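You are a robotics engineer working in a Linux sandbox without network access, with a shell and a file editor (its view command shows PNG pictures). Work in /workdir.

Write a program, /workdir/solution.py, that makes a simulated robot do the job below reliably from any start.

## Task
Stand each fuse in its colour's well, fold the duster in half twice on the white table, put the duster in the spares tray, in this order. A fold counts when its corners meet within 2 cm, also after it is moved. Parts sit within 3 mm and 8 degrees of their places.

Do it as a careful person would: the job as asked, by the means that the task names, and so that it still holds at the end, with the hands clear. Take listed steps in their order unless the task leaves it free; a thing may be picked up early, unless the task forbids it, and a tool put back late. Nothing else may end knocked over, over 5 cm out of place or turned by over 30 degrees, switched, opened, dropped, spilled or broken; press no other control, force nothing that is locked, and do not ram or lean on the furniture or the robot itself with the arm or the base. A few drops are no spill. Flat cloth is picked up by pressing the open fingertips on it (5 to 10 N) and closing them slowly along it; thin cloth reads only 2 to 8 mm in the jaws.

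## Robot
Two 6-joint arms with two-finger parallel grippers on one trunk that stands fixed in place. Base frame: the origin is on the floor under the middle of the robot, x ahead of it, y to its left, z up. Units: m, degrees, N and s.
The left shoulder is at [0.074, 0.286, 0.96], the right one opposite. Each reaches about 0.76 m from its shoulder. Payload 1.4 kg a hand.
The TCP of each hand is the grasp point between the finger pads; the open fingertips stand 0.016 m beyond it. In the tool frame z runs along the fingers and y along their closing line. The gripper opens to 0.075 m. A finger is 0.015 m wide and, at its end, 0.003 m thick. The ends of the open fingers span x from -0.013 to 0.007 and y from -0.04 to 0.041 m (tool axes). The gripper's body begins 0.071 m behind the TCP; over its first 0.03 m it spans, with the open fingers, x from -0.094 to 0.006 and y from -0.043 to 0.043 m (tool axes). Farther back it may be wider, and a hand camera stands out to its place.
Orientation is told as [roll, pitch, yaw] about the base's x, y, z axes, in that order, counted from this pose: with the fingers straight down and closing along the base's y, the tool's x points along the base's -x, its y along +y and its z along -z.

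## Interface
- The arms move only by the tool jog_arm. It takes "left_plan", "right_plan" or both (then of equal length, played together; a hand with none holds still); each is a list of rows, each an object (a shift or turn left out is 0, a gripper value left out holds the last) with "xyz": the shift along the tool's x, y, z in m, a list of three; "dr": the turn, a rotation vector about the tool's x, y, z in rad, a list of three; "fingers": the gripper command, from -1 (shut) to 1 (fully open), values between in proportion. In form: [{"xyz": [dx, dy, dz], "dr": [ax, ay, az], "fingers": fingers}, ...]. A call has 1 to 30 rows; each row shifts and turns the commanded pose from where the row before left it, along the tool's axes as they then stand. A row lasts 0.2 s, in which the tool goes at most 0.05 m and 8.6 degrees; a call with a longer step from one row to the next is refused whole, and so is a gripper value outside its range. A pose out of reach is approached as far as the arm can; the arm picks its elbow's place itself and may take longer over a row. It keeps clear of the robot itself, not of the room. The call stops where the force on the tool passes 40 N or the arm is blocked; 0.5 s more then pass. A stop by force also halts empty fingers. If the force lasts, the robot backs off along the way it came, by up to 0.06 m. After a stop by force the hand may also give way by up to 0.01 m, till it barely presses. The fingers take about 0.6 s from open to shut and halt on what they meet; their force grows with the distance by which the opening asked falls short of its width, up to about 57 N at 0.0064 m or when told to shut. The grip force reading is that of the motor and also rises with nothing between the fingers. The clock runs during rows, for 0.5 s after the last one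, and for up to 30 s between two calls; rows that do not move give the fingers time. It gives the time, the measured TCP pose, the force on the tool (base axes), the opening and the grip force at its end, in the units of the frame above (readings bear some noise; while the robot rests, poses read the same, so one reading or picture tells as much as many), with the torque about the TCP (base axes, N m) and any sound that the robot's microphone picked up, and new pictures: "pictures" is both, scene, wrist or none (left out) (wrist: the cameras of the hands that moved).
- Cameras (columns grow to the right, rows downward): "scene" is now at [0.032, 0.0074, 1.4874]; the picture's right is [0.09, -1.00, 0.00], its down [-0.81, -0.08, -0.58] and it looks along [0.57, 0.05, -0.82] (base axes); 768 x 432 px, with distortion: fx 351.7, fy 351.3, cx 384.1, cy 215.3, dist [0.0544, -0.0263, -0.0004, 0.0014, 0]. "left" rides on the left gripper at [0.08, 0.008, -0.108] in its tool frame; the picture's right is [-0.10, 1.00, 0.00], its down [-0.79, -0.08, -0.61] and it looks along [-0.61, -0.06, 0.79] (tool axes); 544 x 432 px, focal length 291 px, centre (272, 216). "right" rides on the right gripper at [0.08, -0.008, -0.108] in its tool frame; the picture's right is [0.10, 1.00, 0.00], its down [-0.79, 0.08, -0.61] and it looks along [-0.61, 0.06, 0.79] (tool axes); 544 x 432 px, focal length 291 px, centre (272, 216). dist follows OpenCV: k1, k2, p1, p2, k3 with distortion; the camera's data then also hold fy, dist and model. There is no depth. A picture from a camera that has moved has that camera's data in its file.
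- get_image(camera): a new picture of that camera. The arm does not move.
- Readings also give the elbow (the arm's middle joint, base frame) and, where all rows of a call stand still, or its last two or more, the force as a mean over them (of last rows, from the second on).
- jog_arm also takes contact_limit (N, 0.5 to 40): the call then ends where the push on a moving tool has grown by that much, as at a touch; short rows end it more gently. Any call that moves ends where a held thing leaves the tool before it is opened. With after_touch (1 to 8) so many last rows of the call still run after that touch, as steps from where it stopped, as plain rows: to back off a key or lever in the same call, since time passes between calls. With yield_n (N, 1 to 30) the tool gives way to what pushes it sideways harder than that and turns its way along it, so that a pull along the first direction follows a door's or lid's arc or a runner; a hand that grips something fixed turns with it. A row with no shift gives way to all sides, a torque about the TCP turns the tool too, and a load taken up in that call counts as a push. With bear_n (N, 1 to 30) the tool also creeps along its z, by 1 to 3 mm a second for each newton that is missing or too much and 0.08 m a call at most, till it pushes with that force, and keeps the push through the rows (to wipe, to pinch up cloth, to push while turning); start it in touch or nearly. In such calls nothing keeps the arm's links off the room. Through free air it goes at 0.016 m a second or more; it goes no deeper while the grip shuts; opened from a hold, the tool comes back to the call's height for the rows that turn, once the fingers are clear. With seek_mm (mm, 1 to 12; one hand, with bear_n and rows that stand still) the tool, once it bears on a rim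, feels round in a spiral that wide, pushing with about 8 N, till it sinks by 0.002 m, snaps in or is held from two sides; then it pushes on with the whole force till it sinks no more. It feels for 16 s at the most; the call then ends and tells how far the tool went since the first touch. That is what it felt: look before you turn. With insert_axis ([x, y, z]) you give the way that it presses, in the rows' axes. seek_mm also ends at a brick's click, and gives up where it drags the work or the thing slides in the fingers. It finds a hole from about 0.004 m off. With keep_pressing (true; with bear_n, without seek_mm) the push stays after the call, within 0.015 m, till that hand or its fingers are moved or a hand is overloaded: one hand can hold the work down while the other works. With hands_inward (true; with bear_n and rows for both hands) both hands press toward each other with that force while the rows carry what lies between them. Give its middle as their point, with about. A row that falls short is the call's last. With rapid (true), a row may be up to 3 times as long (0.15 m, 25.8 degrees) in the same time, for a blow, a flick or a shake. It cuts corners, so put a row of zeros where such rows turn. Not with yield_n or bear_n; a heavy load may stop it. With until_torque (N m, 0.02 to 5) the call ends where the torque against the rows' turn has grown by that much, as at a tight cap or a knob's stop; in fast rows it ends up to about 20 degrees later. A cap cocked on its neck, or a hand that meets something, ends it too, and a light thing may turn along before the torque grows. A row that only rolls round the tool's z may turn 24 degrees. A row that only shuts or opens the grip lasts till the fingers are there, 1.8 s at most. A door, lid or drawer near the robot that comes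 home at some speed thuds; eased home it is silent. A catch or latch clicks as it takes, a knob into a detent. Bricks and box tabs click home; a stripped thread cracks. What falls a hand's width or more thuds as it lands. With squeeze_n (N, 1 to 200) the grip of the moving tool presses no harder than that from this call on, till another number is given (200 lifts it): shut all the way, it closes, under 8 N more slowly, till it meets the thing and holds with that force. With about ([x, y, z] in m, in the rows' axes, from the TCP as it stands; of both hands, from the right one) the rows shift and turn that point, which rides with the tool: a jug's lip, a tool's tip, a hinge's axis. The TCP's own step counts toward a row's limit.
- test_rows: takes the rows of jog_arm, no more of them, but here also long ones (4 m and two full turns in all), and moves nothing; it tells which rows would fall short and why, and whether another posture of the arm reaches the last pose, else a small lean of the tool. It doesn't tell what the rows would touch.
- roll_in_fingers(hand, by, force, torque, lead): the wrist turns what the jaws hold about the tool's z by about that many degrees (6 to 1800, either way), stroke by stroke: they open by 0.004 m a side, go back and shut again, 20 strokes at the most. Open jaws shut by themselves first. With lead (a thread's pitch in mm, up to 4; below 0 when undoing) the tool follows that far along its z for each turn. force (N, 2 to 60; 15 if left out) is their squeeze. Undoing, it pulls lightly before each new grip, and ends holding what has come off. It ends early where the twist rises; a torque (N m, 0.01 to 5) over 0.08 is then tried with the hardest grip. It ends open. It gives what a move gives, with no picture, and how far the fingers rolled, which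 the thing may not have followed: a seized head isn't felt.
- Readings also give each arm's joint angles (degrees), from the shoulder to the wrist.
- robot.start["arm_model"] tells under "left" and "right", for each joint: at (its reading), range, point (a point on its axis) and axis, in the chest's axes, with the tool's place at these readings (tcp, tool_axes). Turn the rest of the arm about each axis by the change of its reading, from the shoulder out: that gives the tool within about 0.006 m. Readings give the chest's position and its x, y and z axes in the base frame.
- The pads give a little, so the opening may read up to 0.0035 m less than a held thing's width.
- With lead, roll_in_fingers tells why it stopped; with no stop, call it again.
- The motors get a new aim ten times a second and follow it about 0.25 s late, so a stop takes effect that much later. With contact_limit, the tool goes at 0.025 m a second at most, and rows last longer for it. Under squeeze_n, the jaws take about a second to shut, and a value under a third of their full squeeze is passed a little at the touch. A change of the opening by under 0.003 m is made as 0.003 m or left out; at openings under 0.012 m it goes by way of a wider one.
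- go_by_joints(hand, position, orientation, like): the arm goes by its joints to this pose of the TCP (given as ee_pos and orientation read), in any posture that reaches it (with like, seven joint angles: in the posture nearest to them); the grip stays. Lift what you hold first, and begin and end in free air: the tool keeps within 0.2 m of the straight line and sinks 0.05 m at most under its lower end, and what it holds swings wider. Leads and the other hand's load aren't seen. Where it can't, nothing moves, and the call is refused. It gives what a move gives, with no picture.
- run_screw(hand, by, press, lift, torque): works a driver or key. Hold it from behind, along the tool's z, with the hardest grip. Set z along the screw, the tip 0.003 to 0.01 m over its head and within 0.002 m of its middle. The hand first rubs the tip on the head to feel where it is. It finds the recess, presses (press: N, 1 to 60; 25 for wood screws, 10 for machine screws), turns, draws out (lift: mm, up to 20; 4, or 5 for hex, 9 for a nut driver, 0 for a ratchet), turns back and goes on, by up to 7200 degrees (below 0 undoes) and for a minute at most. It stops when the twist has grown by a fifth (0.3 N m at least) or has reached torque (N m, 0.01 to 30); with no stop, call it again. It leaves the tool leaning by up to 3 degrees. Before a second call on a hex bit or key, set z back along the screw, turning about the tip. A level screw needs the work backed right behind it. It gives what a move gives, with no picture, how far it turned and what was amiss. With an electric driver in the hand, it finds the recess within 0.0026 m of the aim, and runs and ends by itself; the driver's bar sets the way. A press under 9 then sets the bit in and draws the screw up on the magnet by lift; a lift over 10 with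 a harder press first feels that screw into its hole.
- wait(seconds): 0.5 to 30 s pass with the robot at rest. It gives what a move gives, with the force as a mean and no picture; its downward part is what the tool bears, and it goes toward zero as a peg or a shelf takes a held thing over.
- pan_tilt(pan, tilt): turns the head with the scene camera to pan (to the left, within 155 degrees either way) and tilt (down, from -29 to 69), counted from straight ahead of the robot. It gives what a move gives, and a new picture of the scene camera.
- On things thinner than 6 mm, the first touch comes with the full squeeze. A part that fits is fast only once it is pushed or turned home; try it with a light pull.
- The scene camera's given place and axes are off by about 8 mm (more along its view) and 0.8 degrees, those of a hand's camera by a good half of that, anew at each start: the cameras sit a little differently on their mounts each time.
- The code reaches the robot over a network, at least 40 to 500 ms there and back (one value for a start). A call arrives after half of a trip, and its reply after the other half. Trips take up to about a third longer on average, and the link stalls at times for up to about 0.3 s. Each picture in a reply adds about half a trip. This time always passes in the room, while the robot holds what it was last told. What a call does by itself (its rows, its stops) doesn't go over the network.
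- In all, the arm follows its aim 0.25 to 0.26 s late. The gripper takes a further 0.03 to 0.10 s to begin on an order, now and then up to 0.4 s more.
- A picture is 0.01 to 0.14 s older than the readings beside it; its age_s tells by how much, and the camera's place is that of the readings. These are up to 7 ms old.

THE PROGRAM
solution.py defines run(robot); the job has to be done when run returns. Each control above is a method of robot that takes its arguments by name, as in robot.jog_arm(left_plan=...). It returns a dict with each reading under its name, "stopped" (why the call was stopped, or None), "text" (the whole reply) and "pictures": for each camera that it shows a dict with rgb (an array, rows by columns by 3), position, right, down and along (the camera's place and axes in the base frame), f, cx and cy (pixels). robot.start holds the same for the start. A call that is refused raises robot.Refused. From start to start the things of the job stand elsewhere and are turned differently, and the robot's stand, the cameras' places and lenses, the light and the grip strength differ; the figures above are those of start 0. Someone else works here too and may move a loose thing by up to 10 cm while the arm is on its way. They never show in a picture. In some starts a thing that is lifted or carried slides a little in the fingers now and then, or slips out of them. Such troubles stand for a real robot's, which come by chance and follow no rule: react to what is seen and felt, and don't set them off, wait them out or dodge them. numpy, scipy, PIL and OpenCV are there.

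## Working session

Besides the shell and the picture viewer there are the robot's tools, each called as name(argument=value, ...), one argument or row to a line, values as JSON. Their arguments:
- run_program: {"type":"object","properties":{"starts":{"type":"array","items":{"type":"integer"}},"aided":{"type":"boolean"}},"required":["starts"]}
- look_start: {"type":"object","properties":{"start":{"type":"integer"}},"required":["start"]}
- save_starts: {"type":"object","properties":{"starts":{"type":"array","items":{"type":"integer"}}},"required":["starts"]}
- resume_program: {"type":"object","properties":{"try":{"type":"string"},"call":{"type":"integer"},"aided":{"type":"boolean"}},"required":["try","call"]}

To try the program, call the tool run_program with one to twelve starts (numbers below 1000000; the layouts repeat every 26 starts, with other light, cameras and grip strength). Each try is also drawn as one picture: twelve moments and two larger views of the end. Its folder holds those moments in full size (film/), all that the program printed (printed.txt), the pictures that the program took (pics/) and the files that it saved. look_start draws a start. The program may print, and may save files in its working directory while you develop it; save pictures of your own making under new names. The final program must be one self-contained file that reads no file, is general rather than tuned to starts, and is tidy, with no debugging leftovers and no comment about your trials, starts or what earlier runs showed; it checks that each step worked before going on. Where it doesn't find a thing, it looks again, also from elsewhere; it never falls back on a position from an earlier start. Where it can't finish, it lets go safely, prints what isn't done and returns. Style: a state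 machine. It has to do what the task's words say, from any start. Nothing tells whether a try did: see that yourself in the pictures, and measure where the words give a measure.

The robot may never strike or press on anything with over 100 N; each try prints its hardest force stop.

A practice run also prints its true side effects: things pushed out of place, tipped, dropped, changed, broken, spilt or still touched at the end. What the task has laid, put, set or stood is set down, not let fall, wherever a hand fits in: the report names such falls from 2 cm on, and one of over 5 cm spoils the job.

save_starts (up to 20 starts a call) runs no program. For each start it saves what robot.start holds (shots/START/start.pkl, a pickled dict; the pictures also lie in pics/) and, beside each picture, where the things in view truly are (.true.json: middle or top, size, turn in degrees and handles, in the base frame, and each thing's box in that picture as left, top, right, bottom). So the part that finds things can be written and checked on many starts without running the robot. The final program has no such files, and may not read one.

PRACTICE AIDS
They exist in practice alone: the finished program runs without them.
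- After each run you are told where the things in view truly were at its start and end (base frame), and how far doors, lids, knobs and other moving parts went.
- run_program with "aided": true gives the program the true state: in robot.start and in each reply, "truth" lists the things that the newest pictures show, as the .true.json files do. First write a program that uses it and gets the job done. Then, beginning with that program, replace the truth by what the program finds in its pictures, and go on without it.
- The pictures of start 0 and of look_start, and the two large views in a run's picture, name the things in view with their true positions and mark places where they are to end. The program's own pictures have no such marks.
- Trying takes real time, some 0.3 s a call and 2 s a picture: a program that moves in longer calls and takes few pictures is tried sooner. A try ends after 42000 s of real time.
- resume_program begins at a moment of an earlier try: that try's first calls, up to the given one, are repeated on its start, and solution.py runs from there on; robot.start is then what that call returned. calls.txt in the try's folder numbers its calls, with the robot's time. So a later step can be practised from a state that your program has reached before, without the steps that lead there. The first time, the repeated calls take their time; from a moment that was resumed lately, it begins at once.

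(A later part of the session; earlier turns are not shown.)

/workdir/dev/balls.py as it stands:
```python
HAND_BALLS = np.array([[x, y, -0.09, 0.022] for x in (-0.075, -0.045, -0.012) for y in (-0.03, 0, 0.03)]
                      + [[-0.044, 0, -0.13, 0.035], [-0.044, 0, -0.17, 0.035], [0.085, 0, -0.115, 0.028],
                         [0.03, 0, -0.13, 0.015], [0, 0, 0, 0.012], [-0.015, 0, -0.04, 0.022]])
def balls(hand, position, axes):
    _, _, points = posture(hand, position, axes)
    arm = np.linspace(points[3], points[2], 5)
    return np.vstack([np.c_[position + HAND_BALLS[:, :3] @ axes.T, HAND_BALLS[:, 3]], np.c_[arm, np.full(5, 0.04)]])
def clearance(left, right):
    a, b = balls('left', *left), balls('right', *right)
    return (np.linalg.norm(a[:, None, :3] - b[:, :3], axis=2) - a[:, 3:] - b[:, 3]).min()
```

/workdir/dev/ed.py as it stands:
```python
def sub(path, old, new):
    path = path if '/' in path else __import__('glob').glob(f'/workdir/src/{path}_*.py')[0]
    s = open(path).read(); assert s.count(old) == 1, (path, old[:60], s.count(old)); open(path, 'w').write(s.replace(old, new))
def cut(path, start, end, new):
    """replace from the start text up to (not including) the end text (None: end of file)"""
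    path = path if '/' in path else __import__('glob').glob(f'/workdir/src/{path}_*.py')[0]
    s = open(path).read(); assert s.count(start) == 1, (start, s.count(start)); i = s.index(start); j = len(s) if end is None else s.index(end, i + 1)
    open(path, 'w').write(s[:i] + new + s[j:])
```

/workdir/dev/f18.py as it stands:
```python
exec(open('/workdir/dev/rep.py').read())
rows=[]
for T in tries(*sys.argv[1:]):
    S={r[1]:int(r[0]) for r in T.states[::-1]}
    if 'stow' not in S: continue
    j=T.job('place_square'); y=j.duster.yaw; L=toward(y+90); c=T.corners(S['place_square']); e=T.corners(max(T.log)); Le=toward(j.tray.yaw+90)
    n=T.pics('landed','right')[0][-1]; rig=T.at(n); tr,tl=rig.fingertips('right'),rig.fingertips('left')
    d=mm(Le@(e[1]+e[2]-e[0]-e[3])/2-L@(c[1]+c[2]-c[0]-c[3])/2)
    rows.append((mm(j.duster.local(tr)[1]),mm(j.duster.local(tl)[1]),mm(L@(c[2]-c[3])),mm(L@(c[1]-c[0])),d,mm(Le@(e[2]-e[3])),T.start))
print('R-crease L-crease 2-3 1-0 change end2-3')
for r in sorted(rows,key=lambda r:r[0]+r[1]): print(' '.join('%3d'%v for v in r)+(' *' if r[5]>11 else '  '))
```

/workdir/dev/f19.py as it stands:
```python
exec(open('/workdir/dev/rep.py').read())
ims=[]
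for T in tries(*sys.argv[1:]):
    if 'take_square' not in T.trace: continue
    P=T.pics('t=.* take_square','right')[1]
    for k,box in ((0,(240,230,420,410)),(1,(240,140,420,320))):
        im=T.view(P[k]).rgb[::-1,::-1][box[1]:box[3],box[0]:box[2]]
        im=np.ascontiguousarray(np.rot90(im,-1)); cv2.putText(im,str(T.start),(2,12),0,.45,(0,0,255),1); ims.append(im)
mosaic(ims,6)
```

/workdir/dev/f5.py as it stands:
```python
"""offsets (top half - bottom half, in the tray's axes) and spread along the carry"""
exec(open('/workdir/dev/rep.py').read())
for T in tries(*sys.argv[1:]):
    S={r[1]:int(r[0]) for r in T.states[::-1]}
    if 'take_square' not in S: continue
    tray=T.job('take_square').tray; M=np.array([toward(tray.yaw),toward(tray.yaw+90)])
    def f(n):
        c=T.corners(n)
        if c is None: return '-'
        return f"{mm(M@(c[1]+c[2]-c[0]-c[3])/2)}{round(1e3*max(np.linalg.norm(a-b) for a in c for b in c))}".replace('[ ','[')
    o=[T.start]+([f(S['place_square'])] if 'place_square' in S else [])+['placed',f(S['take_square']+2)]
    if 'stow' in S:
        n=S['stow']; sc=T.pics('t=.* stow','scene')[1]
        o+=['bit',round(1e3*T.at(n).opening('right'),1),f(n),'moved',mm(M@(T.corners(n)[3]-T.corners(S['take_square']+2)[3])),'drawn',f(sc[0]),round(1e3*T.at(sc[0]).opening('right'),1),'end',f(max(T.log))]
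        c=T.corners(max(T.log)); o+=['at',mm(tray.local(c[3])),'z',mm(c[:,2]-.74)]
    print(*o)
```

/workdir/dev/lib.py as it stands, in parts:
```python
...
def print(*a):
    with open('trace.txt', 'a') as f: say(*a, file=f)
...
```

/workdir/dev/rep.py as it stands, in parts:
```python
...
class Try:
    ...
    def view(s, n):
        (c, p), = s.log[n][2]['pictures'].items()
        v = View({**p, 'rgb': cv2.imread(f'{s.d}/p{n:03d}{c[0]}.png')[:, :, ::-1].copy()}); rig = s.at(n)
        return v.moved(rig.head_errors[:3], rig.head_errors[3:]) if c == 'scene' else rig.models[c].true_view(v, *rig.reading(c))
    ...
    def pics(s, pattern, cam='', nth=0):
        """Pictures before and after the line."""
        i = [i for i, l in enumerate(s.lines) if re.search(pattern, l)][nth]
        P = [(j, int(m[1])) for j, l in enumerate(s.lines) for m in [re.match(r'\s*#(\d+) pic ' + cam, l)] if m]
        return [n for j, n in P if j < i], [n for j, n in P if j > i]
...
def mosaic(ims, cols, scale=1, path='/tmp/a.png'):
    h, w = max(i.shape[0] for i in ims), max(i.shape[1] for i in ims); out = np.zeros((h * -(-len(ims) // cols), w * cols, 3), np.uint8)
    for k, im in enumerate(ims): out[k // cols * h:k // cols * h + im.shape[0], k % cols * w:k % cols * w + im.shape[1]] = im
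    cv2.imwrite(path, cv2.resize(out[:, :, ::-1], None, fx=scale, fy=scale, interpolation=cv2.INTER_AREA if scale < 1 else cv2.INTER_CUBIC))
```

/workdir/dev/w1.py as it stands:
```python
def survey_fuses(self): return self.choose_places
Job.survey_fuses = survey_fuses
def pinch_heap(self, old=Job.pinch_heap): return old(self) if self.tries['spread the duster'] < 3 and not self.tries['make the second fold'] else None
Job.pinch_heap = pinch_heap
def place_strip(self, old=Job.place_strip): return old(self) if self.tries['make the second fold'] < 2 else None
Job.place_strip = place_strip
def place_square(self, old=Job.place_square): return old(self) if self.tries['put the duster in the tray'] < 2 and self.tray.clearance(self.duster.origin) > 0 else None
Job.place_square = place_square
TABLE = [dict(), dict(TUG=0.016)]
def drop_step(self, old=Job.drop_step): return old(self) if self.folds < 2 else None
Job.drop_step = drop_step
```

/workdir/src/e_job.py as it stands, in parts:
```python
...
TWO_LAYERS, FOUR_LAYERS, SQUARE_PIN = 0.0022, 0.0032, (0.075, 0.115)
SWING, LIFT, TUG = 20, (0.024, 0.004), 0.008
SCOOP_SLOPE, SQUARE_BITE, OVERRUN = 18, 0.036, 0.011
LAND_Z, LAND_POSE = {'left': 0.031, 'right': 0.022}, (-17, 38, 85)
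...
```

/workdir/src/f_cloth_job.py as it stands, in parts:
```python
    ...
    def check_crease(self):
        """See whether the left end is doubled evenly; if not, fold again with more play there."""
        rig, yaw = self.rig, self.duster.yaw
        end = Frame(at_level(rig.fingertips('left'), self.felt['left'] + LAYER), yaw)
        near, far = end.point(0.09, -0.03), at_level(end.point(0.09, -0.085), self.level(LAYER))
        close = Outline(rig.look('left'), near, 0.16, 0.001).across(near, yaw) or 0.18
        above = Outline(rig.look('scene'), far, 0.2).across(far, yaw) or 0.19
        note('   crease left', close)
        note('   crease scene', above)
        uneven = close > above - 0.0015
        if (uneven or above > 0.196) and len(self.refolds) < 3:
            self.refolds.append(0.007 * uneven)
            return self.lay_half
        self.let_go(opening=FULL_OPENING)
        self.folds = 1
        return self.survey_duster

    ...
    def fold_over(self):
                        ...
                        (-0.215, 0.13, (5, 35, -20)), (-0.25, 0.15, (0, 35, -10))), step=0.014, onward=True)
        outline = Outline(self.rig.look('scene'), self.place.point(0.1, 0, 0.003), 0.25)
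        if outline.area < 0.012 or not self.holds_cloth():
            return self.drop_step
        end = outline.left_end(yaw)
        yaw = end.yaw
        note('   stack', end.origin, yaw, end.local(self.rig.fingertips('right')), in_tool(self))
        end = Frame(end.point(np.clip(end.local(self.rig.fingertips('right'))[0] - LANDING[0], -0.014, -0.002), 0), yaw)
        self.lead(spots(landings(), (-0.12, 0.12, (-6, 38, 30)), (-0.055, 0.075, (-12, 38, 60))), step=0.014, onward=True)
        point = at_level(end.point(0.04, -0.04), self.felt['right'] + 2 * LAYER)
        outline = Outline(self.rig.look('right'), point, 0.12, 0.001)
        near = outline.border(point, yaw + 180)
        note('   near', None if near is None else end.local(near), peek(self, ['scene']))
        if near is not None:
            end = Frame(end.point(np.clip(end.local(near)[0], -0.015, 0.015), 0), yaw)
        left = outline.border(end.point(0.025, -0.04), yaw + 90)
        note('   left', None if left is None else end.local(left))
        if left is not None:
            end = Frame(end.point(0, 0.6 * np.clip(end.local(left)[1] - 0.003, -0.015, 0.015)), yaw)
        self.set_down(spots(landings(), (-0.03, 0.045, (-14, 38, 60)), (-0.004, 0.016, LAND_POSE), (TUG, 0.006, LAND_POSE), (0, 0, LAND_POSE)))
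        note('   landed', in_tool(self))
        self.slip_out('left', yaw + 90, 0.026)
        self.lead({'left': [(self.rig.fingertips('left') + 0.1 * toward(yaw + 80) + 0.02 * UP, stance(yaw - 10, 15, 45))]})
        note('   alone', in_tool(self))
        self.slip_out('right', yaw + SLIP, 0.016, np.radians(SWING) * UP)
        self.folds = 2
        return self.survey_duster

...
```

View /tmp/a.png

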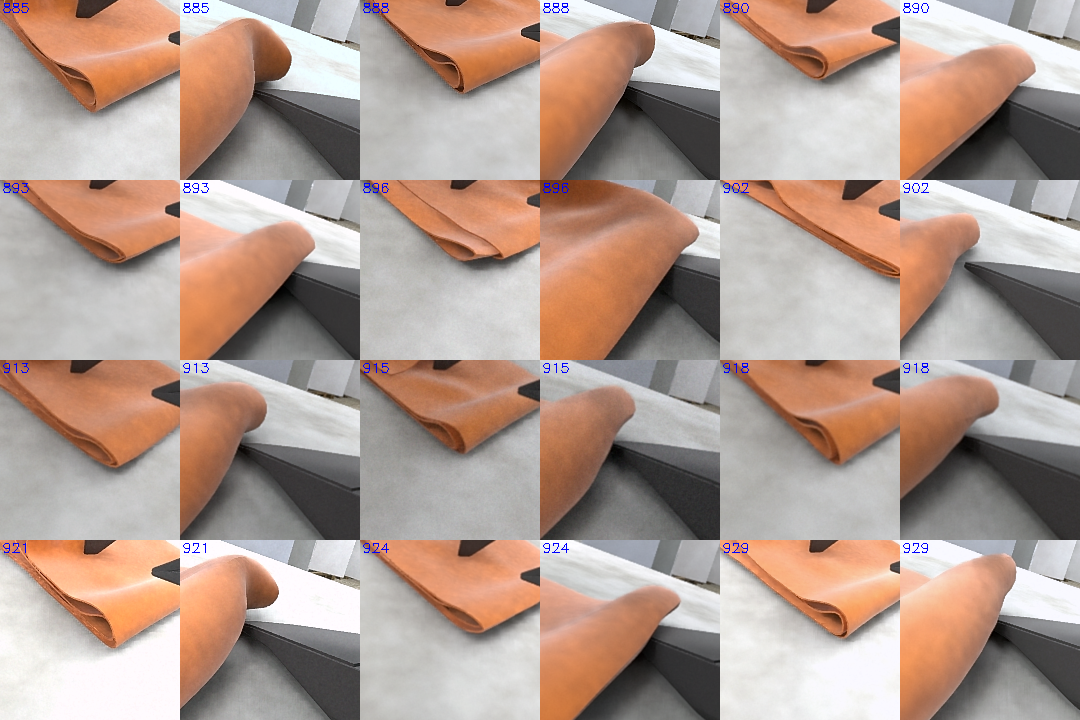

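```bash
cd /workdir && PYTHONPATH=dev python - <<'E'
from ed import *
sub('f',"(-0.03, 0.045, (-14, 38, 60)), (-0.004, 0.016, LAND_POSE), (TUG, 0.006, LAND_POSE), (0, 0, LAND_POSE)))","(*OVER[2], (-14, 38, 60)), (*OVER[3], LAND_POSE), (0, 0, LAND_POSE)))")
sub('f',"(-0.12, 0.12, (-6, 38, 30)), (-0.055, 0.075, (-12, 38, 60))","(*OVER[0], (-6, 38, 30)), (*OVER[1], (-12, 38, 60))")
sub('e',"SWING, LIFT, TUG = 20, (0.024, 0.004), 0.008","SWING, LIFT = 20, (0.024, 0.004)\nOVER = (-0.125, 0.11), (-0.068, 0.066), (-0.036, 0.038), (-0.008, 0.011)")
sub('f',"(uneven or above > 0.196)","(uneven or abs(above - 0.186) > 0.01)")
sub('/workdir/dev/w1.py',"dict(TUG=0.016)","dict(OVER=((-0.135, 0.105), (-0.08, 0.062), (-0.045, 0.035), (-0.014, 0.01)))")
E
python dev/build.py extra=w1 && V=0 python dev/mock.py 3 c | tail -2; python -c "
L=(1,3,4,5,6,8,9,11,12,14,18,19)
print([26*(36+k%2)+l for k,l in enumerate(L)])"
```

```text
2007 lines
The job is done.
time 5.807391881942749
[937, 965, 940, 967, 942, 970, 945, 973, 948, 976, 954, 981]
```

run_program(
  starts=[937,965,940,967,942,970,945,973,948,976,954,981],
  aided=true,
)

```text
start 937: the program ran to its end; ended at 319 s after 174 calls; force stops 0; side effects: none; picture: runs/077_start937/film.png
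truly, at the start (base frame, m): green spare fuse middle [0.306, -0.33, 0.769], turned -76.0 degrees; red spare fuse middle [0.301, -0.127, 0.769], turned -52.0 degrees; blue spare fuse middle [0.342, -0.467, 0.769], turned -68.0 degrees; yellow spare fuse middle [0.304, -0.233, 0.769], turned -93.0 degrees; white spare fuse middle [0.323, -0.42, 0.769], turned -92.0 degrees; duster middle [0.469, 0.184, 0.762], its own corners [[0.407, 0.269, 0.741], [0.392, 0.139, 0.768], [0.453, 0.082, 0.741], [0.573, 0.306, 0.741]], 29% lying open; white table top [0.533, -0.021, 0.74], turned -81.0 degrees; spares tray top [0.574, -0.318, 0.744], turned -81.0 degrees; spares tray middle [0.544, -0.323, 0.755], turned -81.0 degrees
truly, at the end (base frame, m): green spare fuse middle [0.306, -0.33, 0.769], turned -76.0 degrees; red spare fuse middle [0.301, -0.127, 0.769], turned -52.0 degrees; blue spare fuse middle [0.342, -0.467, 0.769], turned -68.0 degrees; yellow spare fuse middle [0.304, -0.233, 0.769], turned -93.0 degrees; white spare fuse middle [0.323, -0.42, 0.769], turned -92.0 degrees; duster middle [0.571, -0.335, 0.749], its own corners [[0.487, -0.259, 0.749], [0.494, -0.227, 0.745], [0.496, -0.23, 0.747], [0.487, -0.26, 0.747]], 27% lying open; white table top [0.533, -0.021, 0.74], turned -81.0 degrees; spares tray top [0.574, -0.318, 0.744], turned -81.0 degrees; spares tray middle [0.544, -0.323, 0.755], turned -81.0 degrees
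The job is done.

start 965: the program ran to its end; ended at 362 s after 173 calls; force stops 0; side effects: none; picture: runs/077_start965/film.png
truly, at the start (base frame, m): green spare fuse middle [0.298, -0.284, 0.769], turned -94.0 degrees; red spare fuse middle [0.269, -0.168, 0.769], turned -86.0 degrees; blue spare fuse middle [0.311, -0.423, 0.769], turned -100.0 degrees; yellow spare fuse middle [0.285, -0.218, 0.769], turned -92.0 degrees; white spare fuse middle [0.3, -0.333, 0.769], turned -75.0 degrees; duster middle [0.479, 0.199, 0.762], its own corners [[0.423, 0.288, 0.741], [0.398, 0.16, 0.768], [0.455, 0.098, 0.741], [0.592, 0.312, 0.741]], 29% lying open; white table top [0.527, -0.01, 0.74], turned -86.0 degrees; spares tray top [0.545, -0.31, 0.744], turned -86.0 degrees; spares tray middle [0.514, -0.312, 0.755], turned -86.0 degrees
truly, at the end (base frame, m): green spare fuse middle [0.298, -0.284, 0.769], turned -94.0 degrees; red spare fuse middle [0.269, -0.168, 0.769], turned -86.0 degrees; blue spare fuse middle [0.311, -0.423, 0.769], turned -100.0 degrees; yellow spare fuse middle [0.285, -0.218, 0.769], turned -92.0 degrees; white spare fuse middle [0.3, -0.333, 0.769], turned -75.0 degrees; duster middle [0.539, -0.317, 0.749], its own corners [[0.443, -0.24, 0.75], [0.453, -0.236, 0.749], [0.448, -0.237, 0.752], [0.444, -0.241, 0.748]], 26% lying open; white table top [0.527, -0.01, 0.74], turned -86.0 degrees; spares tray top [0.545, -0.31, 0.744], turned -86.0 degrees; spares tray middle [0.514, -0.312, 0.755], turned -86.0 degrees
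The job is done.

start 940: the program ran to its end; ended at 404 s after 202 calls; force stops 0; side effects: none; picture: runs/077_start940/film.png
truly, at the start (base frame, m): green spare fuse middle [0.323, -0.283, 0.769], turned -110.0 degrees; red spare fuse middle [0.284, -0.19, 0.769], turned -66.0 degrees; blue spare fuse middle [0.373, -0.461, 0.769], turned -56.0 degrees; yellow spare fuse middle [0.292, -0.111, 0.769], turned -104.0 degrees; white spare fuse middle [0.33, -0.337, 0.769], turned -80.0 degrees; duster middle [0.428, 0.215, 0.762], its own corners [[0.36, 0.296, 0.741], [0.353, 0.166, 0.768], [0.418, 0.112, 0.741], [0.524, 0.343, 0.741]], 29% lying open; white table top [0.504, 0.014, 0.74], turned -78.0 degrees; spares tray top [0.563, -0.28, 0.744], turned -78.0 degrees; spares tray middle [0.532, -0.286, 0.755], turned -78.0 degrees
truly, at the end (base frame, m): green spare fuse middle [0.323, -0.283, 0.769], turned -110.0 degrees; red spare fuse middle [0.284, -0.19, 0.769], turned -66.0 degrees; blue spare fuse middle [0.373, -0.461, 0.769], turned -56.0 degrees; yellow spare fuse middle [0.292, -0.111, 0.769], turned -104.0 degrees; white spare fuse middle [0.33, -0.337, 0.769], turned -80.0 degrees; duster middle [0.563, -0.292, 0.749], its own corners [[0.473, -0.211, 0.747], [0.476, -0.203, 0.747], [0.475, -0.204, 0.749], [0.475, -0.211, 0.745]], 25% lying open; white table top [0.504, 0.014, 0.74], turned -78.0 degrees; spares tray top [0.563, -0.28, 0.744], turned -78.0 degrees; spares tray middle [0.532, -0.286, 0.755], turned -78.0 degrees
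The job is done.

start 967: the program ran to its end; ended at 360 s after 188 calls; force stops 0; side effects: none; picture: runs/077_start967/film.png
truly, at the start (base frame, m): green spare fuse middle [0.278, -0.343, 0.769], turned -86.0 degrees; red spare fuse middle [0.401, -0.155, 0.769], turned -119.0 degrees; blue spare fuse middle [0.302, -0.462, 0.769], turned -82.0 degrees; yellow spare fuse middle [0.286, -0.249, 0.769], turned -69.0 degrees; white spare fuse middle [0.277, -0.414, 0.769], turned -82.0 degrees; duster middle [0.454, 0.16, 0.762], its own corners [[0.396, 0.248, 0.741], [0.374, 0.119, 0.768], [0.433, 0.059, 0.741], [0.563, 0.277, 0.741]], 29% lying open; white table top [0.508, -0.047, 0.74], turned -84.0 degrees; spares tray top [0.534, -0.346, 0.744], turned -84.0 degrees; spares tray middle [0.504, -0.349, 0.755], turned -84.0 degrees
truly, at the end (base frame, m): green spare fuse middle [0.278, -0.343, 0.769], turned -86.0 degrees; red spare fuse middle [0.401, -0.155, 0.769], turned -119.0 degrees; blue spare fuse middle [0.302, -0.462, 0.769], turned -82.0 degrees; yellow spare fuse middle [0.286, -0.249, 0.769], turned -69.0 degrees; white spare fuse middle [0.277, -0.414, 0.769], turned -82.0 degrees; duster middle [0.529, -0.35, 0.748], its own corners [[0.433, -0.272, 0.747], [0.439, -0.268, 0.747], [0.437, -0.271, 0.752], [0.434, -0.272, 0.745]], 26% lying open; white table top [0.508, -0.047, 0.74], turned -84.0 degrees; spares tray top [0.534, -0.346, 0.744], turned -84.0 degrees; spares tray middle [0.504, -0.349, 0.755], turned -84.0 degrees
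The job is done.

start 942: the program ran to its end; ended at 334 s after 174 calls; force stops 0; side effects: none; picture: runs/077_start942/film.png
truly, at the start (base frame, m): green spare fuse middle [0.244, -0.33, 0.769], turned -75.0 degrees; red spare fuse middle [0.279, -0.18, 0.769], turned -113.0 degrees; blue spare fuse middle [0.249, -0.452, 0.769], turned -67.0 degrees; yellow spare fuse middle [0.251, -0.22, 0.769], turned -80.0 degrees; white spare fuse middle [0.25, -0.405, 0.769], turned -85.0 degrees; duster middle [0.451, 0.155, 0.762], its own corners [[0.396, 0.244, 0.741], [0.37, 0.117, 0.768], [0.426, 0.054, 0.741], [0.565, 0.267, 0.741]], 29% lying open; white table top [0.497, -0.055, 0.74], turned -86.0 degrees; spares tray top [0.511, -0.355, 0.744], turned -86.0 degrees; spares tray middle [0.48, -0.357, 0.755], turned -86.0 degrees
truly, at the end (base frame, m): green spare fuse middle [0.244, -0.33, 0.769], turned -75.0 degrees; red spare fuse middle [0.279, -0.18, 0.769], turned -113.0 degrees; blue spare fuse middle [0.249, -0.452, 0.769], turned -67.0 degrees; yellow spare fuse middle [0.251, -0.22, 0.769], turned -80.0 degrees; white spare fuse middle [0.25, -0.405, 0.769], turned -85.0 degrees; duster middle [0.512, -0.361, 0.749], its own corners [[0.409, -0.291, 0.754], [0.419, -0.29, 0.753], [0.42, -0.289, 0.754], [0.407, -0.296, 0.753]], 26% lying open; white table top [0.497, -0.055, 0.74], turned -86.0 degrees; spares tray top [0.511, -0.355, 0.744], turned -86.0 degrees; spares tray middle [0.48, -0.357, 0.755], turned -86.0 degrees
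The job is done.

start 970: the program ran to its end; ended at 368 s after 191 calls; force stops 0; side effects: none; picture: runs/077_start970/film.png
truly, at the start (base frame, m): green spare fuse middle [0.317, -0.218, 0.769], turned -60.0 degrees; red spare fuse middle [0.285, -0.092, 0.769], turned -85.0 degrees; blue spare fuse middle [0.364, -0.336, 0.769], turned -61.0 degrees; yellow spare fuse middle [0.292, -0.139, 0.769], turned -83.0 degrees; white spare fuse middle [0.337, -0.283, 0.769], turned -91.0 degrees; duster middle [0.402, 0.316, 0.762], its own corners [[0.329, 0.391, 0.741], [0.331, 0.261, 0.768], [0.4, 0.212, 0.741], [0.488, 0.45, 0.741]], 29% lying open; white table top [0.493, 0.121, 0.74], turned -74.0 degrees; spares tray top [0.575, -0.167, 0.744], turned -74.0 degrees; spares tray middle [0.545, -0.176, 0.755], turned -74.0 degrees
truly, at the end (base frame, m): green spare fuse middle [0.317, -0.218, 0.769], turned -60.0 degrees; red spare fuse middle [0.304, -0.059, 0.751], turned -31.0 degrees; blue spare fuse middle [0.364, -0.336, 0.769], turned -61.0 degrees; yellow spare fuse middle [0.292, -0.139, 0.769], turned -83.0 degrees; white spare fuse middle [0.337, -0.283, 0.769], turned -91.0 degrees; duster middle [0.571, -0.18, 0.749], its own corners [[0.469, -0.113, 0.747], [0.479, -0.099, 0.745], [0.477, -0.103, 0.755], [0.471, -0.114, 0.745]], 25% lying open; white table top [0.493, 0.121, 0.74], turned -74.0 degrees; spares tray top [0.575, -0.167, 0.744], turned -74.0 degrees; spares tray middle [0.545, -0.176, 0.755], turned -74.0 degrees
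The job is done.

start 945: the program ran to its end; ended at 362 s after 175 calls; force stops 0; side effects: none; picture: runs/077_start945/film.png
truly, at the start (base frame, m): green spare fuse middle [0.271, -0.331, 0.769], turned -81.0 degrees; red spare fuse middle [0.283, -0.128, 0.769], turned -116.0 degrees; blue spare fuse middle [0.303, -0.453, 0.769], turned -103.0 degrees; yellow spare fuse middle [0.26, -0.198, 0.769], turned -113.0 degrees; white spare fuse middle [0.3, -0.408, 0.769], turned -74.0 degrees; duster middle [0.437, 0.182, 0.762], its own corners [[0.376, 0.267, 0.741], [0.359, 0.138, 0.768], [0.42, 0.08, 0.741], [0.542, 0.303, 0.741]], 29% lying open; white table top [0.5, -0.024, 0.74], turned -82.0 degrees; spares tray top [0.538, -0.321, 0.744], turned -82.0 degrees; spares tray middle [0.507, -0.326, 0.755], turned -82.0 degrees
truly, at the end (base frame, m): green spare fuse middle [0.271, -0.331, 0.769], turned -81.0 degrees; red spare fuse middle [0.283, -0.128, 0.769], turned -116.0 degrees; blue spare fuse middle [0.303, -0.453, 0.769], turned -103.0 degrees; yellow spare fuse middle [0.26, -0.198, 0.769], turned -113.0 degrees; white spare fuse middle [0.3, -0.408, 0.769], turned -74.0 degrees; duster middle [0.54, -0.336, 0.749], its own corners [[0.452, -0.262, 0.746], [0.445, -0.249, 0.745], [0.445, -0.248, 0.746], [0.453, -0.263, 0.745]], 26% lying open; white table top [0.5, -0.024, 0.74], turned -82.0 degrees; spares tray top [0.538, -0.321, 0.744], turned -82.0 degrees; spares tray middle [0.507, -0.326, 0.755], turned -82.0 degrees
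The job is done.

start 973: the program ran to its end; ended at 362 s after 188 calls; force stops 0; side effects: none; picture: runs/077_start973/film.png
truly, at the start (base frame, m): green spare fuse middle [0.34, -0.308, 0.769], turned -90.0 degrees; red spare fuse middle [0.375, -0.114, 0.769], turned -90.0 degrees; blue spare fuse middle [0.396, -0.472, 0.769], turned -76.0 degrees; yellow spare fuse middle [0.33, -0.229, 0.769], turned -88.0 degrees; white spare fuse middle [0.348, -0.383, 0.769], turned -77.0 degrees; duster middle [0.446, 0.207, 0.762], its own corners [[0.376, 0.285, 0.741], [0.373, 0.155, 0.768], [0.44, 0.104, 0.741], [0.538, 0.338, 0.741]], 29% lying open; white table top [0.529, 0.009, 0.74], turned -76.0 degrees; spares tray top [0.597, -0.283, 0.744], turned -76.0 degrees; spares tray middle [0.567, -0.291, 0.755], turned -76.0 degrees
truly, at the end (base frame, m): green spare fuse middle [0.34, -0.308, 0.769], turned -90.0 degrees; red spare fuse middle [0.375, -0.114, 0.769], turned -90.0 degrees; blue spare fuse middle [0.396, -0.472, 0.769], turned -76.0 degrees; yellow spare fuse middle [0.33, -0.229, 0.769], turned -88.0 degrees; white spare fuse middle [0.348, -0.383, 0.769], turned -77.0 degrees; duster middle [0.595, -0.298, 0.75], its own corners [[0.548, -0.207, 0.747], [0.509, -0.214, 0.746], [0.51, -0.211, 0.747], [0.513, -0.21, 0.745]], 25% lying open; white table top [0.529, 0.009, 0.74], turned -76.0 degrees; spares tray top [0.597, -0.283, 0.744], turned -76.0 degrees; spares tray middle [0.567, -0.291, 0.755], turned -76.0 degrees
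The job is done.

start 948: the program ran to its end; ended at 304 s after 177 calls; force stops 0; side effects: none; picture: runs/077_start948/film.png
truly, at the start (base frame, m): green spare fuse middle [0.278, -0.248, 0.769], turned -93.0 degrees; red spare fuse middle [0.289, -0.133, 0.769], turned -97.0 degrees; blue spare fuse middle [0.327, -0.425, 0.769], turned -71.0 degrees; yellow spare fuse middle [0.294, -0.201, 0.769], turned -89.0 degrees; white spare fuse middle [0.289, -0.311, 0.769], turned -88.0 degrees; duster middle [0.431, 0.251, 0.762], its own corners [[0.367, 0.334, 0.741], [0.355, 0.205, 0.768], [0.417, 0.148, 0.741], [0.533, 0.374, 0.741]], 29% lying open; white table top [0.499, 0.047, 0.74], turned -80.0 degrees; spares tray top [0.545, -0.249, 0.744], turned -80.0 degrees; spares tray middle [0.514, -0.254, 0.755], turned -80.0 degrees
truly, at the end (base frame, m): green spare fuse middle [0.278, -0.248, 0.769], turned -93.0 degrees; red spare fuse middle [0.289, -0.133, 0.769], turned -97.0 degrees; blue spare fuse middle [0.327, -0.425, 0.769], turned -71.0 degrees; yellow spare fuse middle [0.294, -0.201, 0.769], turned -89.0 degrees; white spare fuse middle [0.289, -0.311, 0.769], turned -88.0 degrees; duster middle [0.537, -0.255, 0.749], its own corners [[0.435, -0.183, 0.747], [0.443, -0.18, 0.748], [0.439, -0.182, 0.756], [0.437, -0.184, 0.745]], 26% lying open; white table top [0.499, 0.047, 0.74], turned -80.0 degrees; spares tray top [0.545, -0.249, 0.744], turned -80.0 degrees; spares tray middle [0.514, -0.254, 0.755], turned -80.0 degrees
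The job is done.

start 976: the program ran to its end; ended at 333 s after 189 calls; force stops 0; side effects: none; picture: runs/077_start976/film.png
truly, at the start (base frame, m): green spare fuse middle [0.334, -0.312, 0.769], turned -83.0 degrees; red spare fuse middle [0.346, -0.11, 0.769], turned -68.0 degrees; blue spare fuse middle [0.347, -0.473, 0.769], turned -62.0 degrees; yellow spare fuse middle [0.302, -0.183, 0.769], turned -58.0 degrees; white spare fuse middle [0.328, -0.248, 0.769], turned -64.0 degrees; duster middle [0.449, 0.201, 0.762], its own corners [[0.383, 0.283, 0.741], [0.373, 0.154, 0.768], [0.437, 0.098, 0.741], [0.548, 0.327, 0.741]], 29% lying open; white table top [0.521, -0.001, 0.74], turned -79.0 degrees; spares tray top [0.574, -0.296, 0.744], turned -79.0 degrees; spares tray middle [0.543, -0.302, 0.755], turned -79.0 degrees
truly, at the end (base frame, m): green spare fuse middle [0.334, -0.312, 0.769], turned -83.0 degrees; red spare fuse middle [0.346, -0.11, 0.769], turned -68.0 degrees; blue spare fuse middle [0.347, -0.473, 0.769], turned -62.0 degrees; yellow spare fuse middle [0.302, -0.183, 0.769], turned -58.0 degrees; white spare fuse middle [0.328, -0.248, 0.769], turned -64.0 degrees; duster middle [0.571, -0.311, 0.75], its own corners [[0.484, -0.232, 0.747], [0.485, -0.219, 0.746], [0.485, -0.221, 0.756], [0.486, -0.233, 0.745]], 24% lying open; white table top [0.521, -0.001, 0.74], turned -79.0 degrees; spares tray top [0.574, -0.296, 0.744], turned -79.0 degrees; spares tray middle [0.543, -0.302, 0.755], turned -79.0 degrees
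The job is done.

start 954: the program ran to its end; ended at 402 s after 187 calls; force stops 0; side effects: none; picture: runs/077_start954/film.png
truly, at the start (base frame, m): green spare fuse middle [0.299, -0.283, 0.769], turned -80.0 degrees; red spare fuse middle [0.252, -0.119, 0.769], turned -88.0 degrees; blue spare fuse middle [0.326, -0.393, 0.769], turned -78.0 degrees; yellow spare fuse middle [0.278, -0.201, 0.769], turned -99.0 degrees; white spare fuse middle [0.311, -0.342, 0.769], turned -83.0 degrees; duster middle [0.422, 0.238, 0.762], its own corners [[0.356, 0.319, 0.741], [0.347, 0.189, 0.768], [0.411, 0.135, 0.741], [0.52, 0.364, 0.741]], 29% lying open; white table top [0.496, 0.036, 0.74], turned -79.0 degrees; spares tray top [0.551, -0.259, 0.744], turned -79.0 degrees; spares tray middle [0.521, -0.265, 0.755], turned -79.0 degrees
truly, at the end (base frame, m): green spare fuse middle [0.299, -0.283, 0.769], turned -80.0 degrees; red spare fuse middle [0.252, -0.119, 0.769], turned -88.0 degrees; blue spare fuse middle [0.326, -0.393, 0.769], turned -78.0 degrees; yellow spare fuse middle [0.278, -0.201, 0.769], turned -99.0 degrees; white spare fuse middle [0.311, -0.342, 0.769], turned -83.0 degrees; duster middle [0.546, -0.266, 0.749], its own corners [[0.45, -0.193, 0.747], [0.45, -0.186, 0.748], [0.448, -0.187, 0.749], [0.453, -0.194, 0.745]], 25% lying open; white table top [0.496, 0.036, 0.74], turned -79.0 degrees; spares tray top [0.551, -0.259, 0.744], turned -79.0 degrees; spares tray middle [0.521, -0.265, 0.755], turned -79.0 degrees
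The job is done.

start 981: the program ran to its end; ended at 368 s after 178 calls; force stops 0; side effects: none; picture: runs/077_start981/film.png
truly, at the start (base frame, m): green spare fuse middle [0.291, -0.306, 0.769], turned -87.0 degrees; red spare fuse middle [0.353, -0.138, 0.769], turned -96.0 degrees; blue spare fuse middle [0.422, -0.507, 0.769], turned -84.0 degrees; yellow spare fuse middle [0.283, -0.181, 0.769], turned -100.0 degrees; white spare fuse middle [0.318, -0.396, 0.769], turned -75.0 degrees; duster middle [0.466, 0.178, 0.762], its own corners [[0.407, 0.265, 0.741], [0.388, 0.136, 0.768], [0.448, 0.077, 0.741], [0.573, 0.297, 0.741]], 29% lying open; white table top [0.525, -0.028, 0.74], turned -83.0 degrees; spares tray top [0.558, -0.326, 0.744], turned -83.0 degrees; spares tray middle [0.527, -0.33, 0.755], turned -83.0 degrees
truly, at the end (base frame, m): green spare fuse middle [0.291, -0.306, 0.769], turned -87.0 degrees; red spare fuse middle [0.353, -0.138, 0.769], turned -96.0 degrees; blue spare fuse middle [0.422, -0.507, 0.769], turned -84.0 degrees; yellow spare fuse middle [0.283, -0.181, 0.769], turned -100.0 degrees; white spare fuse middle [0.318, -0.396, 0.769], turned -75.0 degrees; duster middle [0.551, -0.333, 0.748], its own corners [[0.474, -0.235, 0.747], [0.486, -0.234, 0.748], [0.485, -0.237, 0.757], [0.474, -0.234, 0.745]], 26% lying open; white table top [0.525, -0.028, 0.74], turned -83.0 degrees; spares tray top [0.558, -0.326, 0.744], turned -83.0 degrees; spares tray middle [0.527, -0.33, 0.755], turned -83.0 degrees
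The job is done.
```

```bash
cd /workdir && cat > dev/al2.sh <<'E'
python dev/f15.py $1; python dev/f14.py $1 | grep -v '^[ms][ed]';  python dev/f5.py $1 | sed 's/ at .*//; s/moved \[[^]]*\] //'; python dev/f19.py $1
E
sh dev/al2.sh 077; python dev/f18.py 077
```

```text
 0-3        | 1-2     |start k| widths L M R| close above| L tip-c3   | c0-tip      | R tip-c2    | c1-tip     | span top
 -7   7   7 |   6   9 | 937 0 | 189 190 189 | 180 190 |  24 -20   6 |   8  11  21 |  15  21  18 |   6  -3  14 | 333 19
 -4   1   4 |   3   3 | 940 2 | 186 187 186 | 182 184 |  36 -17  21 |   9  11  19 |  19  10  28 |   3  -1  10 | 349 10
 -4   4   3 |   4   4 | 954 1 | 189 189 189 | 180 188 |   6 -17  15 |  34  13  23 |   7  12  24 |  12  -2  10 | 345 10
 -3   3   5 |   7   6 | 965 0 | 189 190 189 | 179 188 |  29 -24  10 |   6  16  17 |  14  13  28 |   6  -3   5 | 336 16
 -3   3  10 |   9   2 | 948 0 | 187 188 189 | 174 185 |   6 -12   8 |  20   0   4 |   6   8  24 |  15  -1   8 | 349 16
 -2   1   8 |   4   1 | 970 1 | 192 192 193 | 178 190 |  32 -16  20 |   4   1   1 |  19  13  23 |   4  -3  11 | 342 14
 -2   2   7 |   6   3 | 967 1 | 189 192 189 | 177 188 |  21 -11  16 |  16   6  14 |  14   5  29 |   7   1   4 | 350 12
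 -2   5   7 |   8   4 | 976 1 | 187 187 187 | 178 183 |  14  -6  19 |  25   3  21 |  13  21  22 |  15  -4  18 | 340 12
  1   3  10 |   4   5 | 945 0 | 188 189 188 | 183 186 |  29 -29  24 |   6  17  13 |   4  12  32 |  11   1   0 | 336 11
  2   0  12 |   9   3 | 981 0 | 192 192 192 | 181 192 |  34 -14  11 |   3   3  17 |  32  14  18 | -10  -7  13 | 345 14
 11   9  16 |  -1  10 | 942 0 | 185 186 187 | 174 184 |  12 -10  16 |  22   4  16 |  15  15  25 |   5  -6   8 | 347 23
 25   2   4 |   1  12 | 973 1 | 188 189 187 | 184 186 |  47 -29  19 |   9  20   7 |  27  14  18 |   4  11  20 | 333 23
start c | bot-stack | tip-bot    | inset  | top-tip | slid   | fin    | 0-3    | 1-2    | z spread
  940 0 |   0  -4 |  41 -33  25 |  34  19 | -39  31 |   0   0 |   2  -2 |  -4   2 |  -1  -4 |  6  6
  954 0 |   2 -16 |  26 -24  21 |  20  15 | -29  25 |  -1   0 |  -2   1 |  -4   3 |   1  -3 |  6  8
  967 0 |   0  -6 |  34 -34  24 |  23  18 | -32  28 |   0   0 |   3  -6 |  -1   2 |   1  -1 |  6  9
  948 0 |   7 -11 |  24 -30  22 |  25  19 | -20  29 |  -2   0 |   5  -1 |  -4   4 |   5  -2 | 12 11
  965 0 |   0  -8 |  37 -26  13 |  26  16 | -33  24 |  -4   2 |   7  -3 |  -2   2 |   5   2 |  9 11
  970 0 |  -5 -14 |  43 -26  18 |  31  18 | -45  32 |  -8  12 |   6  -7 |  -1   2 |   7  -2 |  5 13
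  981 0 | -23 -13 |  56 -18  15 |  45   1 | -50   9 |  -4  -1 |  10  -9 |  -1   0 |   2  -4 |  8 15
  976 0 |   7 -18 |  23 -25  14 |  24  14 | -26  42 |  -5   4 |   1  13 |  -3   4 |   2   4 | 11 16
  942 0 |  -1 -17 |  36 -19  15 |  30  -1 | -34  11 |  -3  -1 |   6  -7 |   2  10 |  -2 -10 | 14 18
  945 0 |   7  -4 |  30 -29  27 |  17  -3 | -41  20 |  -5   1 |  -6 -10 |   0   3 |  -4 -11 |  3 19
  937 0 |  -9 -17 |  38 -17   7 |  28  21 | -37  47 |  -6   3 |   7  27 |  -2   3 |  -2   3 |  8 31
  973 0 |  14  -2 |  22 -38  18 |  37  21 | -50  46 | -10  20 | -18 -11 |  29   2 |   1  -4 |  6 36
937 [3 28]31 placed [6 27]30 bit 4.3 [7 28]31 drawn [9 31]33 4.3 end [12 30]34
940 [2 -2]6 placed [1 1]6 bit 3.6 [2 2]7 drawn [3 7]8 3.6 end [3 7]9
942 [7 -6]18 placed [4 -7]17 bit 3.6 [5 -7]16 drawn [11  2]14 3.6 end [12  3]15
945 [-5 -11]19 placed [-9 -3]13 bit 13.6 [-8  1]11 drawn [-5 14]16 13.6 end [-6 15]17
948 [5 0]11 placed [5 0]11 bit 6.6 [5 -1]11 drawn [5 2]10 6.6 end [5 2]11
954 [-2  1]8 placed [-2  1]8 bit 3.4 [-2  2]9 drawn [-2  7]9 3.4 end [-1  7]9
965 [8 -1]11 placed [7 -3]12 bit 6.3 [7 -3]11 drawn [8 0]11 5.9 end [7 4]11
967 [4 -6]9 placed [3 -4]9 bit 6.4 [4 -4]9 drawn [4 2]8 6.4 end [5 2]8
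970 [6 -7]13 placed [6 -7]14 bit 3.3 [5 -3]12 drawn [10 10]17 3.3 end [11 10]17
973 [-18 -12]36 placed [-19 -10]36 bit 3.6 [-19 -10]36 drawn [-21  -3]40 3.6 end [-21   0]40
976 [1 13]16 placed [1 14]17 bit 3.5 [1 14]17 drawn [1 10]14 3.4 end [2 12]16
981 [10 -8]15 placed [9 -9]14 bit 3.8 [10 -2]12 drawn [11 -1]17 3.8 end [11 -2]17
R-crease L-crease 2-3 1-0 change end2-3
129 118  -8 -14  12   0 973  
129 120  -5  -9  17   9 970  
145 122  -2 -17  24  16 945 *
136 135  13  13   0  12 976 *
140 133  27  27   3  29 937 *
144 135   1  -5   9   7 940  
147 141   4  -2   6   8 954  
148 143  -5  -8   9   1 967  
156 138   2 -17  11   6 942  
157 141  -7 -11   7  -4 981  
151 150   2  -3   2   2 948  
154 149  -3  -3   7   4 965  
```

View /tmp/a.png

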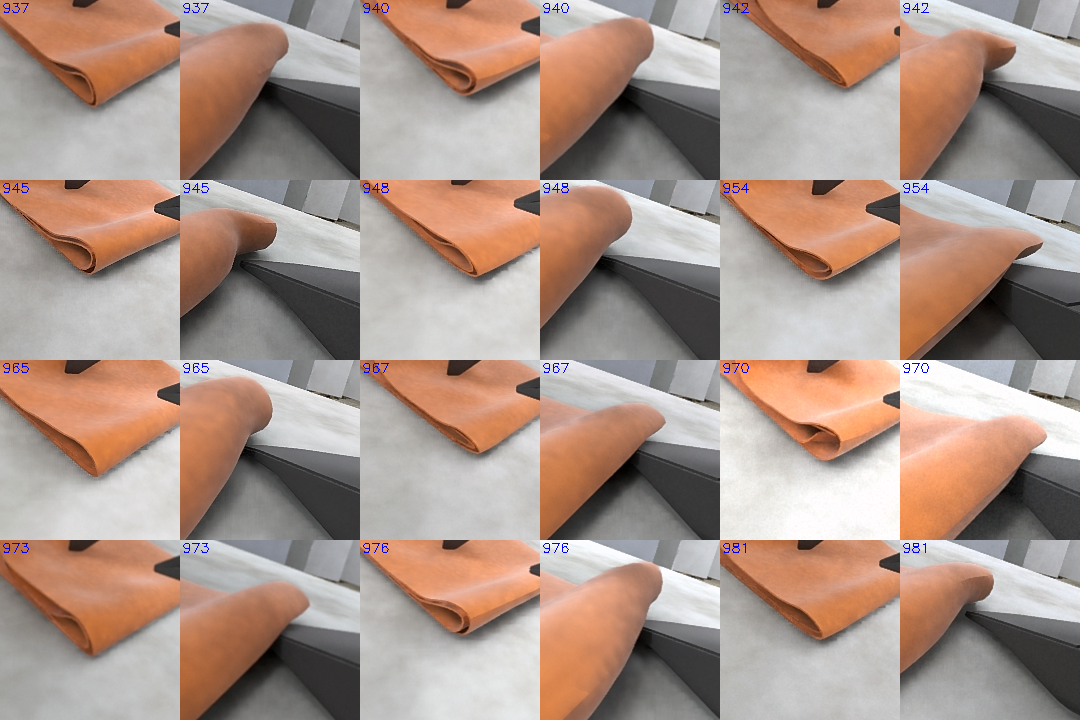

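```bash
cd /workdir && sed -n '/fold_over/,/survey_duster/p' runs/077_start937/trace.txt | grep -v 'arrive\|pic' | cut -c1-130; sed -n '/ pinch_edge/,/raise_end/p' runs/077_start973/trace.txt | grep -v 'arrive\|pic\|pressed' | grep -B1 -A1 'crease\|closed\|taut\|survey\|raise' | cut -c1-130; python - <<'E'
exec(open('/workdir/dev/rep.py').read())
T=Try(77,937); U=Try(77,973)
r=lambda T,n: T.view(n).rgb[::-1,::-1]
a=T.pics('   stack','right')[1]
ims=[r(T,n) for n in a[:3]]+[r(U,U.pics('crease left','left',k)[0][-1]) for k in (0,1)]+[r(U,U.pics('place_strip','left')[1][0])]
mosaic(ims,3,0.7)
E
```

```text
#119 t=219 fold_over
TRUTH [[387 87 17] [480 -132 185] [479 -135 192] [392 83 10]] top 192 | 0-3 [-4 5 7] 1-2 [2 3 -7] 2-3 [28 -233 182] spread 297
TRUTH [[386 87 17] [480 -132 185] [479 -135 192] [392 83 10]] top 192 | 0-3 [-5 5 7] 1-2 [2 3 -7] 2-3 [28 -233 182] spread 298
   stack [0.3934 0.1043 0.7372] 15.49 (0.0326, -0.2447) rel tips [[-12 -6 37] [-14 -9 44]]
TRUTH [[387 88 17] [440 22 113] [439 28 120] [392 84 10]] top 120 | 0-3 [-4 5 7] 1-2 [-1 -6 -7] 2-3 [31 -66 110] spread 132
   near (-0.004643, -0.04) 
   left (0.025, 0.01372)
TRUTH [[387 88 17] [415 88 52] [412 96 57] [392 84 10]] top 57 | 0-3 [-4 5 7] 1-2 [1 -9 -5] 2-3 [22 6 47] spread 52
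TRUTH [[387 88 18] [416 96 44] [413 104 49] [392 84 10]] top 49 | 0-3 [-4 5 8] 1-2 [1 -9 -5] 2-3 [25 14 39] spread 49
TRUTH [[387 88 17] [414 93 43] [411 101 48] [392 84 10]] top 48 | 0-3 [-4 5 7] 1-2 [1 -9 -5] 2-3 [23 12 38] spread 46
   aimed {left: [536 102.6 766], right: [430.2 79.8 760.5]} 
   landed rel tips [[-12 17 23] [-13 25 28]]
TRUTH [[386 88 17] [414 93 43] [411 101 48] [392 84 10]] top 55 | 0-3 [-5 5 7] 1-2 [1 -9 -5] 2-3 [23 12 38] spread 46
   released 
   alone rel tips [[-12 17 22] [-13 25 27]]
TRUTH [[386 88 17] [407 96 39] [407 103 46] [392 84 10]] top 46 | 0-3 [-5 5 7] 1-2 [-2 -7 -7] 2-3 [19 14 36] spread 43
TRUTH [[381 88 8] [380 116 1] [383 114 4] [384 86 6]] top 19 | 0-3 [-2 3 2] 1-2 [-2 3 -3] 2-3 [6 27 -2] spread 31
   released 
#136 t=247 survey_duster
TRUTH [[345 357 3] [380 29 15] [666 43 1] [658 396 4]] top 28 | 0-3 [-314 -28 -1] 1-2 [-286 -4 14] 2-3 [-4 -353 -3] spread 461
   closed {left: (2.3, 0, [-11 7 -1]), right: (1.8, 0, [-5 -7 -0])}
#57 t=122 lift_edge
--
TRUTH [[573 374 116] [570 37 123] [373 23 1] [378 388 1]] top 134 | 0-3 [194 -21 115] 1-2 [197 7 122] 2-3 [-18 -365 0] spread 420
taut 332 (2.3, 1.8)
#63 t=137 fold_back
--
   aimed {left: [418 349.5 761], right: [365.8 28.4 756.9]} 
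#71 t=149 check_crease
TRUTH [[429 368 28] [372 38 37] [353 20 1] [393 384 1]] top 46 | 0-3 [35 -17 27] 1-2 [20 17 36] 2-3 [-53 -362 0] spread 366
   crease left 0.1723
   crease scene 0.1701
#73 t=149 lay_half
--
TRUTH [[574 375 115] [570 36 113] [361 30 1] [374 396 1]] top 133 | 0-3 [199 -28 114] 1-2 [209 -1 112] 2-3 [-26 -365 0] spread 425
taut 333 (2.3, 1.8)
#77 t=162 fold_back
--
   aimed {left: [417.8 356.5 760.3], right: [354.7 36.9 758.5]} 
#85 t=174 check_crease
   crease left 0.1835
   crease scene 0.1863
TRUTH [[398 391 5] [329 40 10] [326 28 1] [373 392 1]] top 23 | 0-3 [25 -2 4] 1-2 [3 12 9] 2-3 [-60 -362 0] spread 370
#89 t=178 survey_duster
survey [0.3253 0.0304 0.7329] -9.423 size 0.1865 0.3792 1.008
#92 t=186 place_strip
--
TRUTH [[327 447 4] [393 91 11] [396 79 1] [304 439 1]] top 23 | 0-3 [24 2 3] 1-2 [0 12 10] 2-3 [-4 -372 0] spread 374
#104 t=213 raise_end
```

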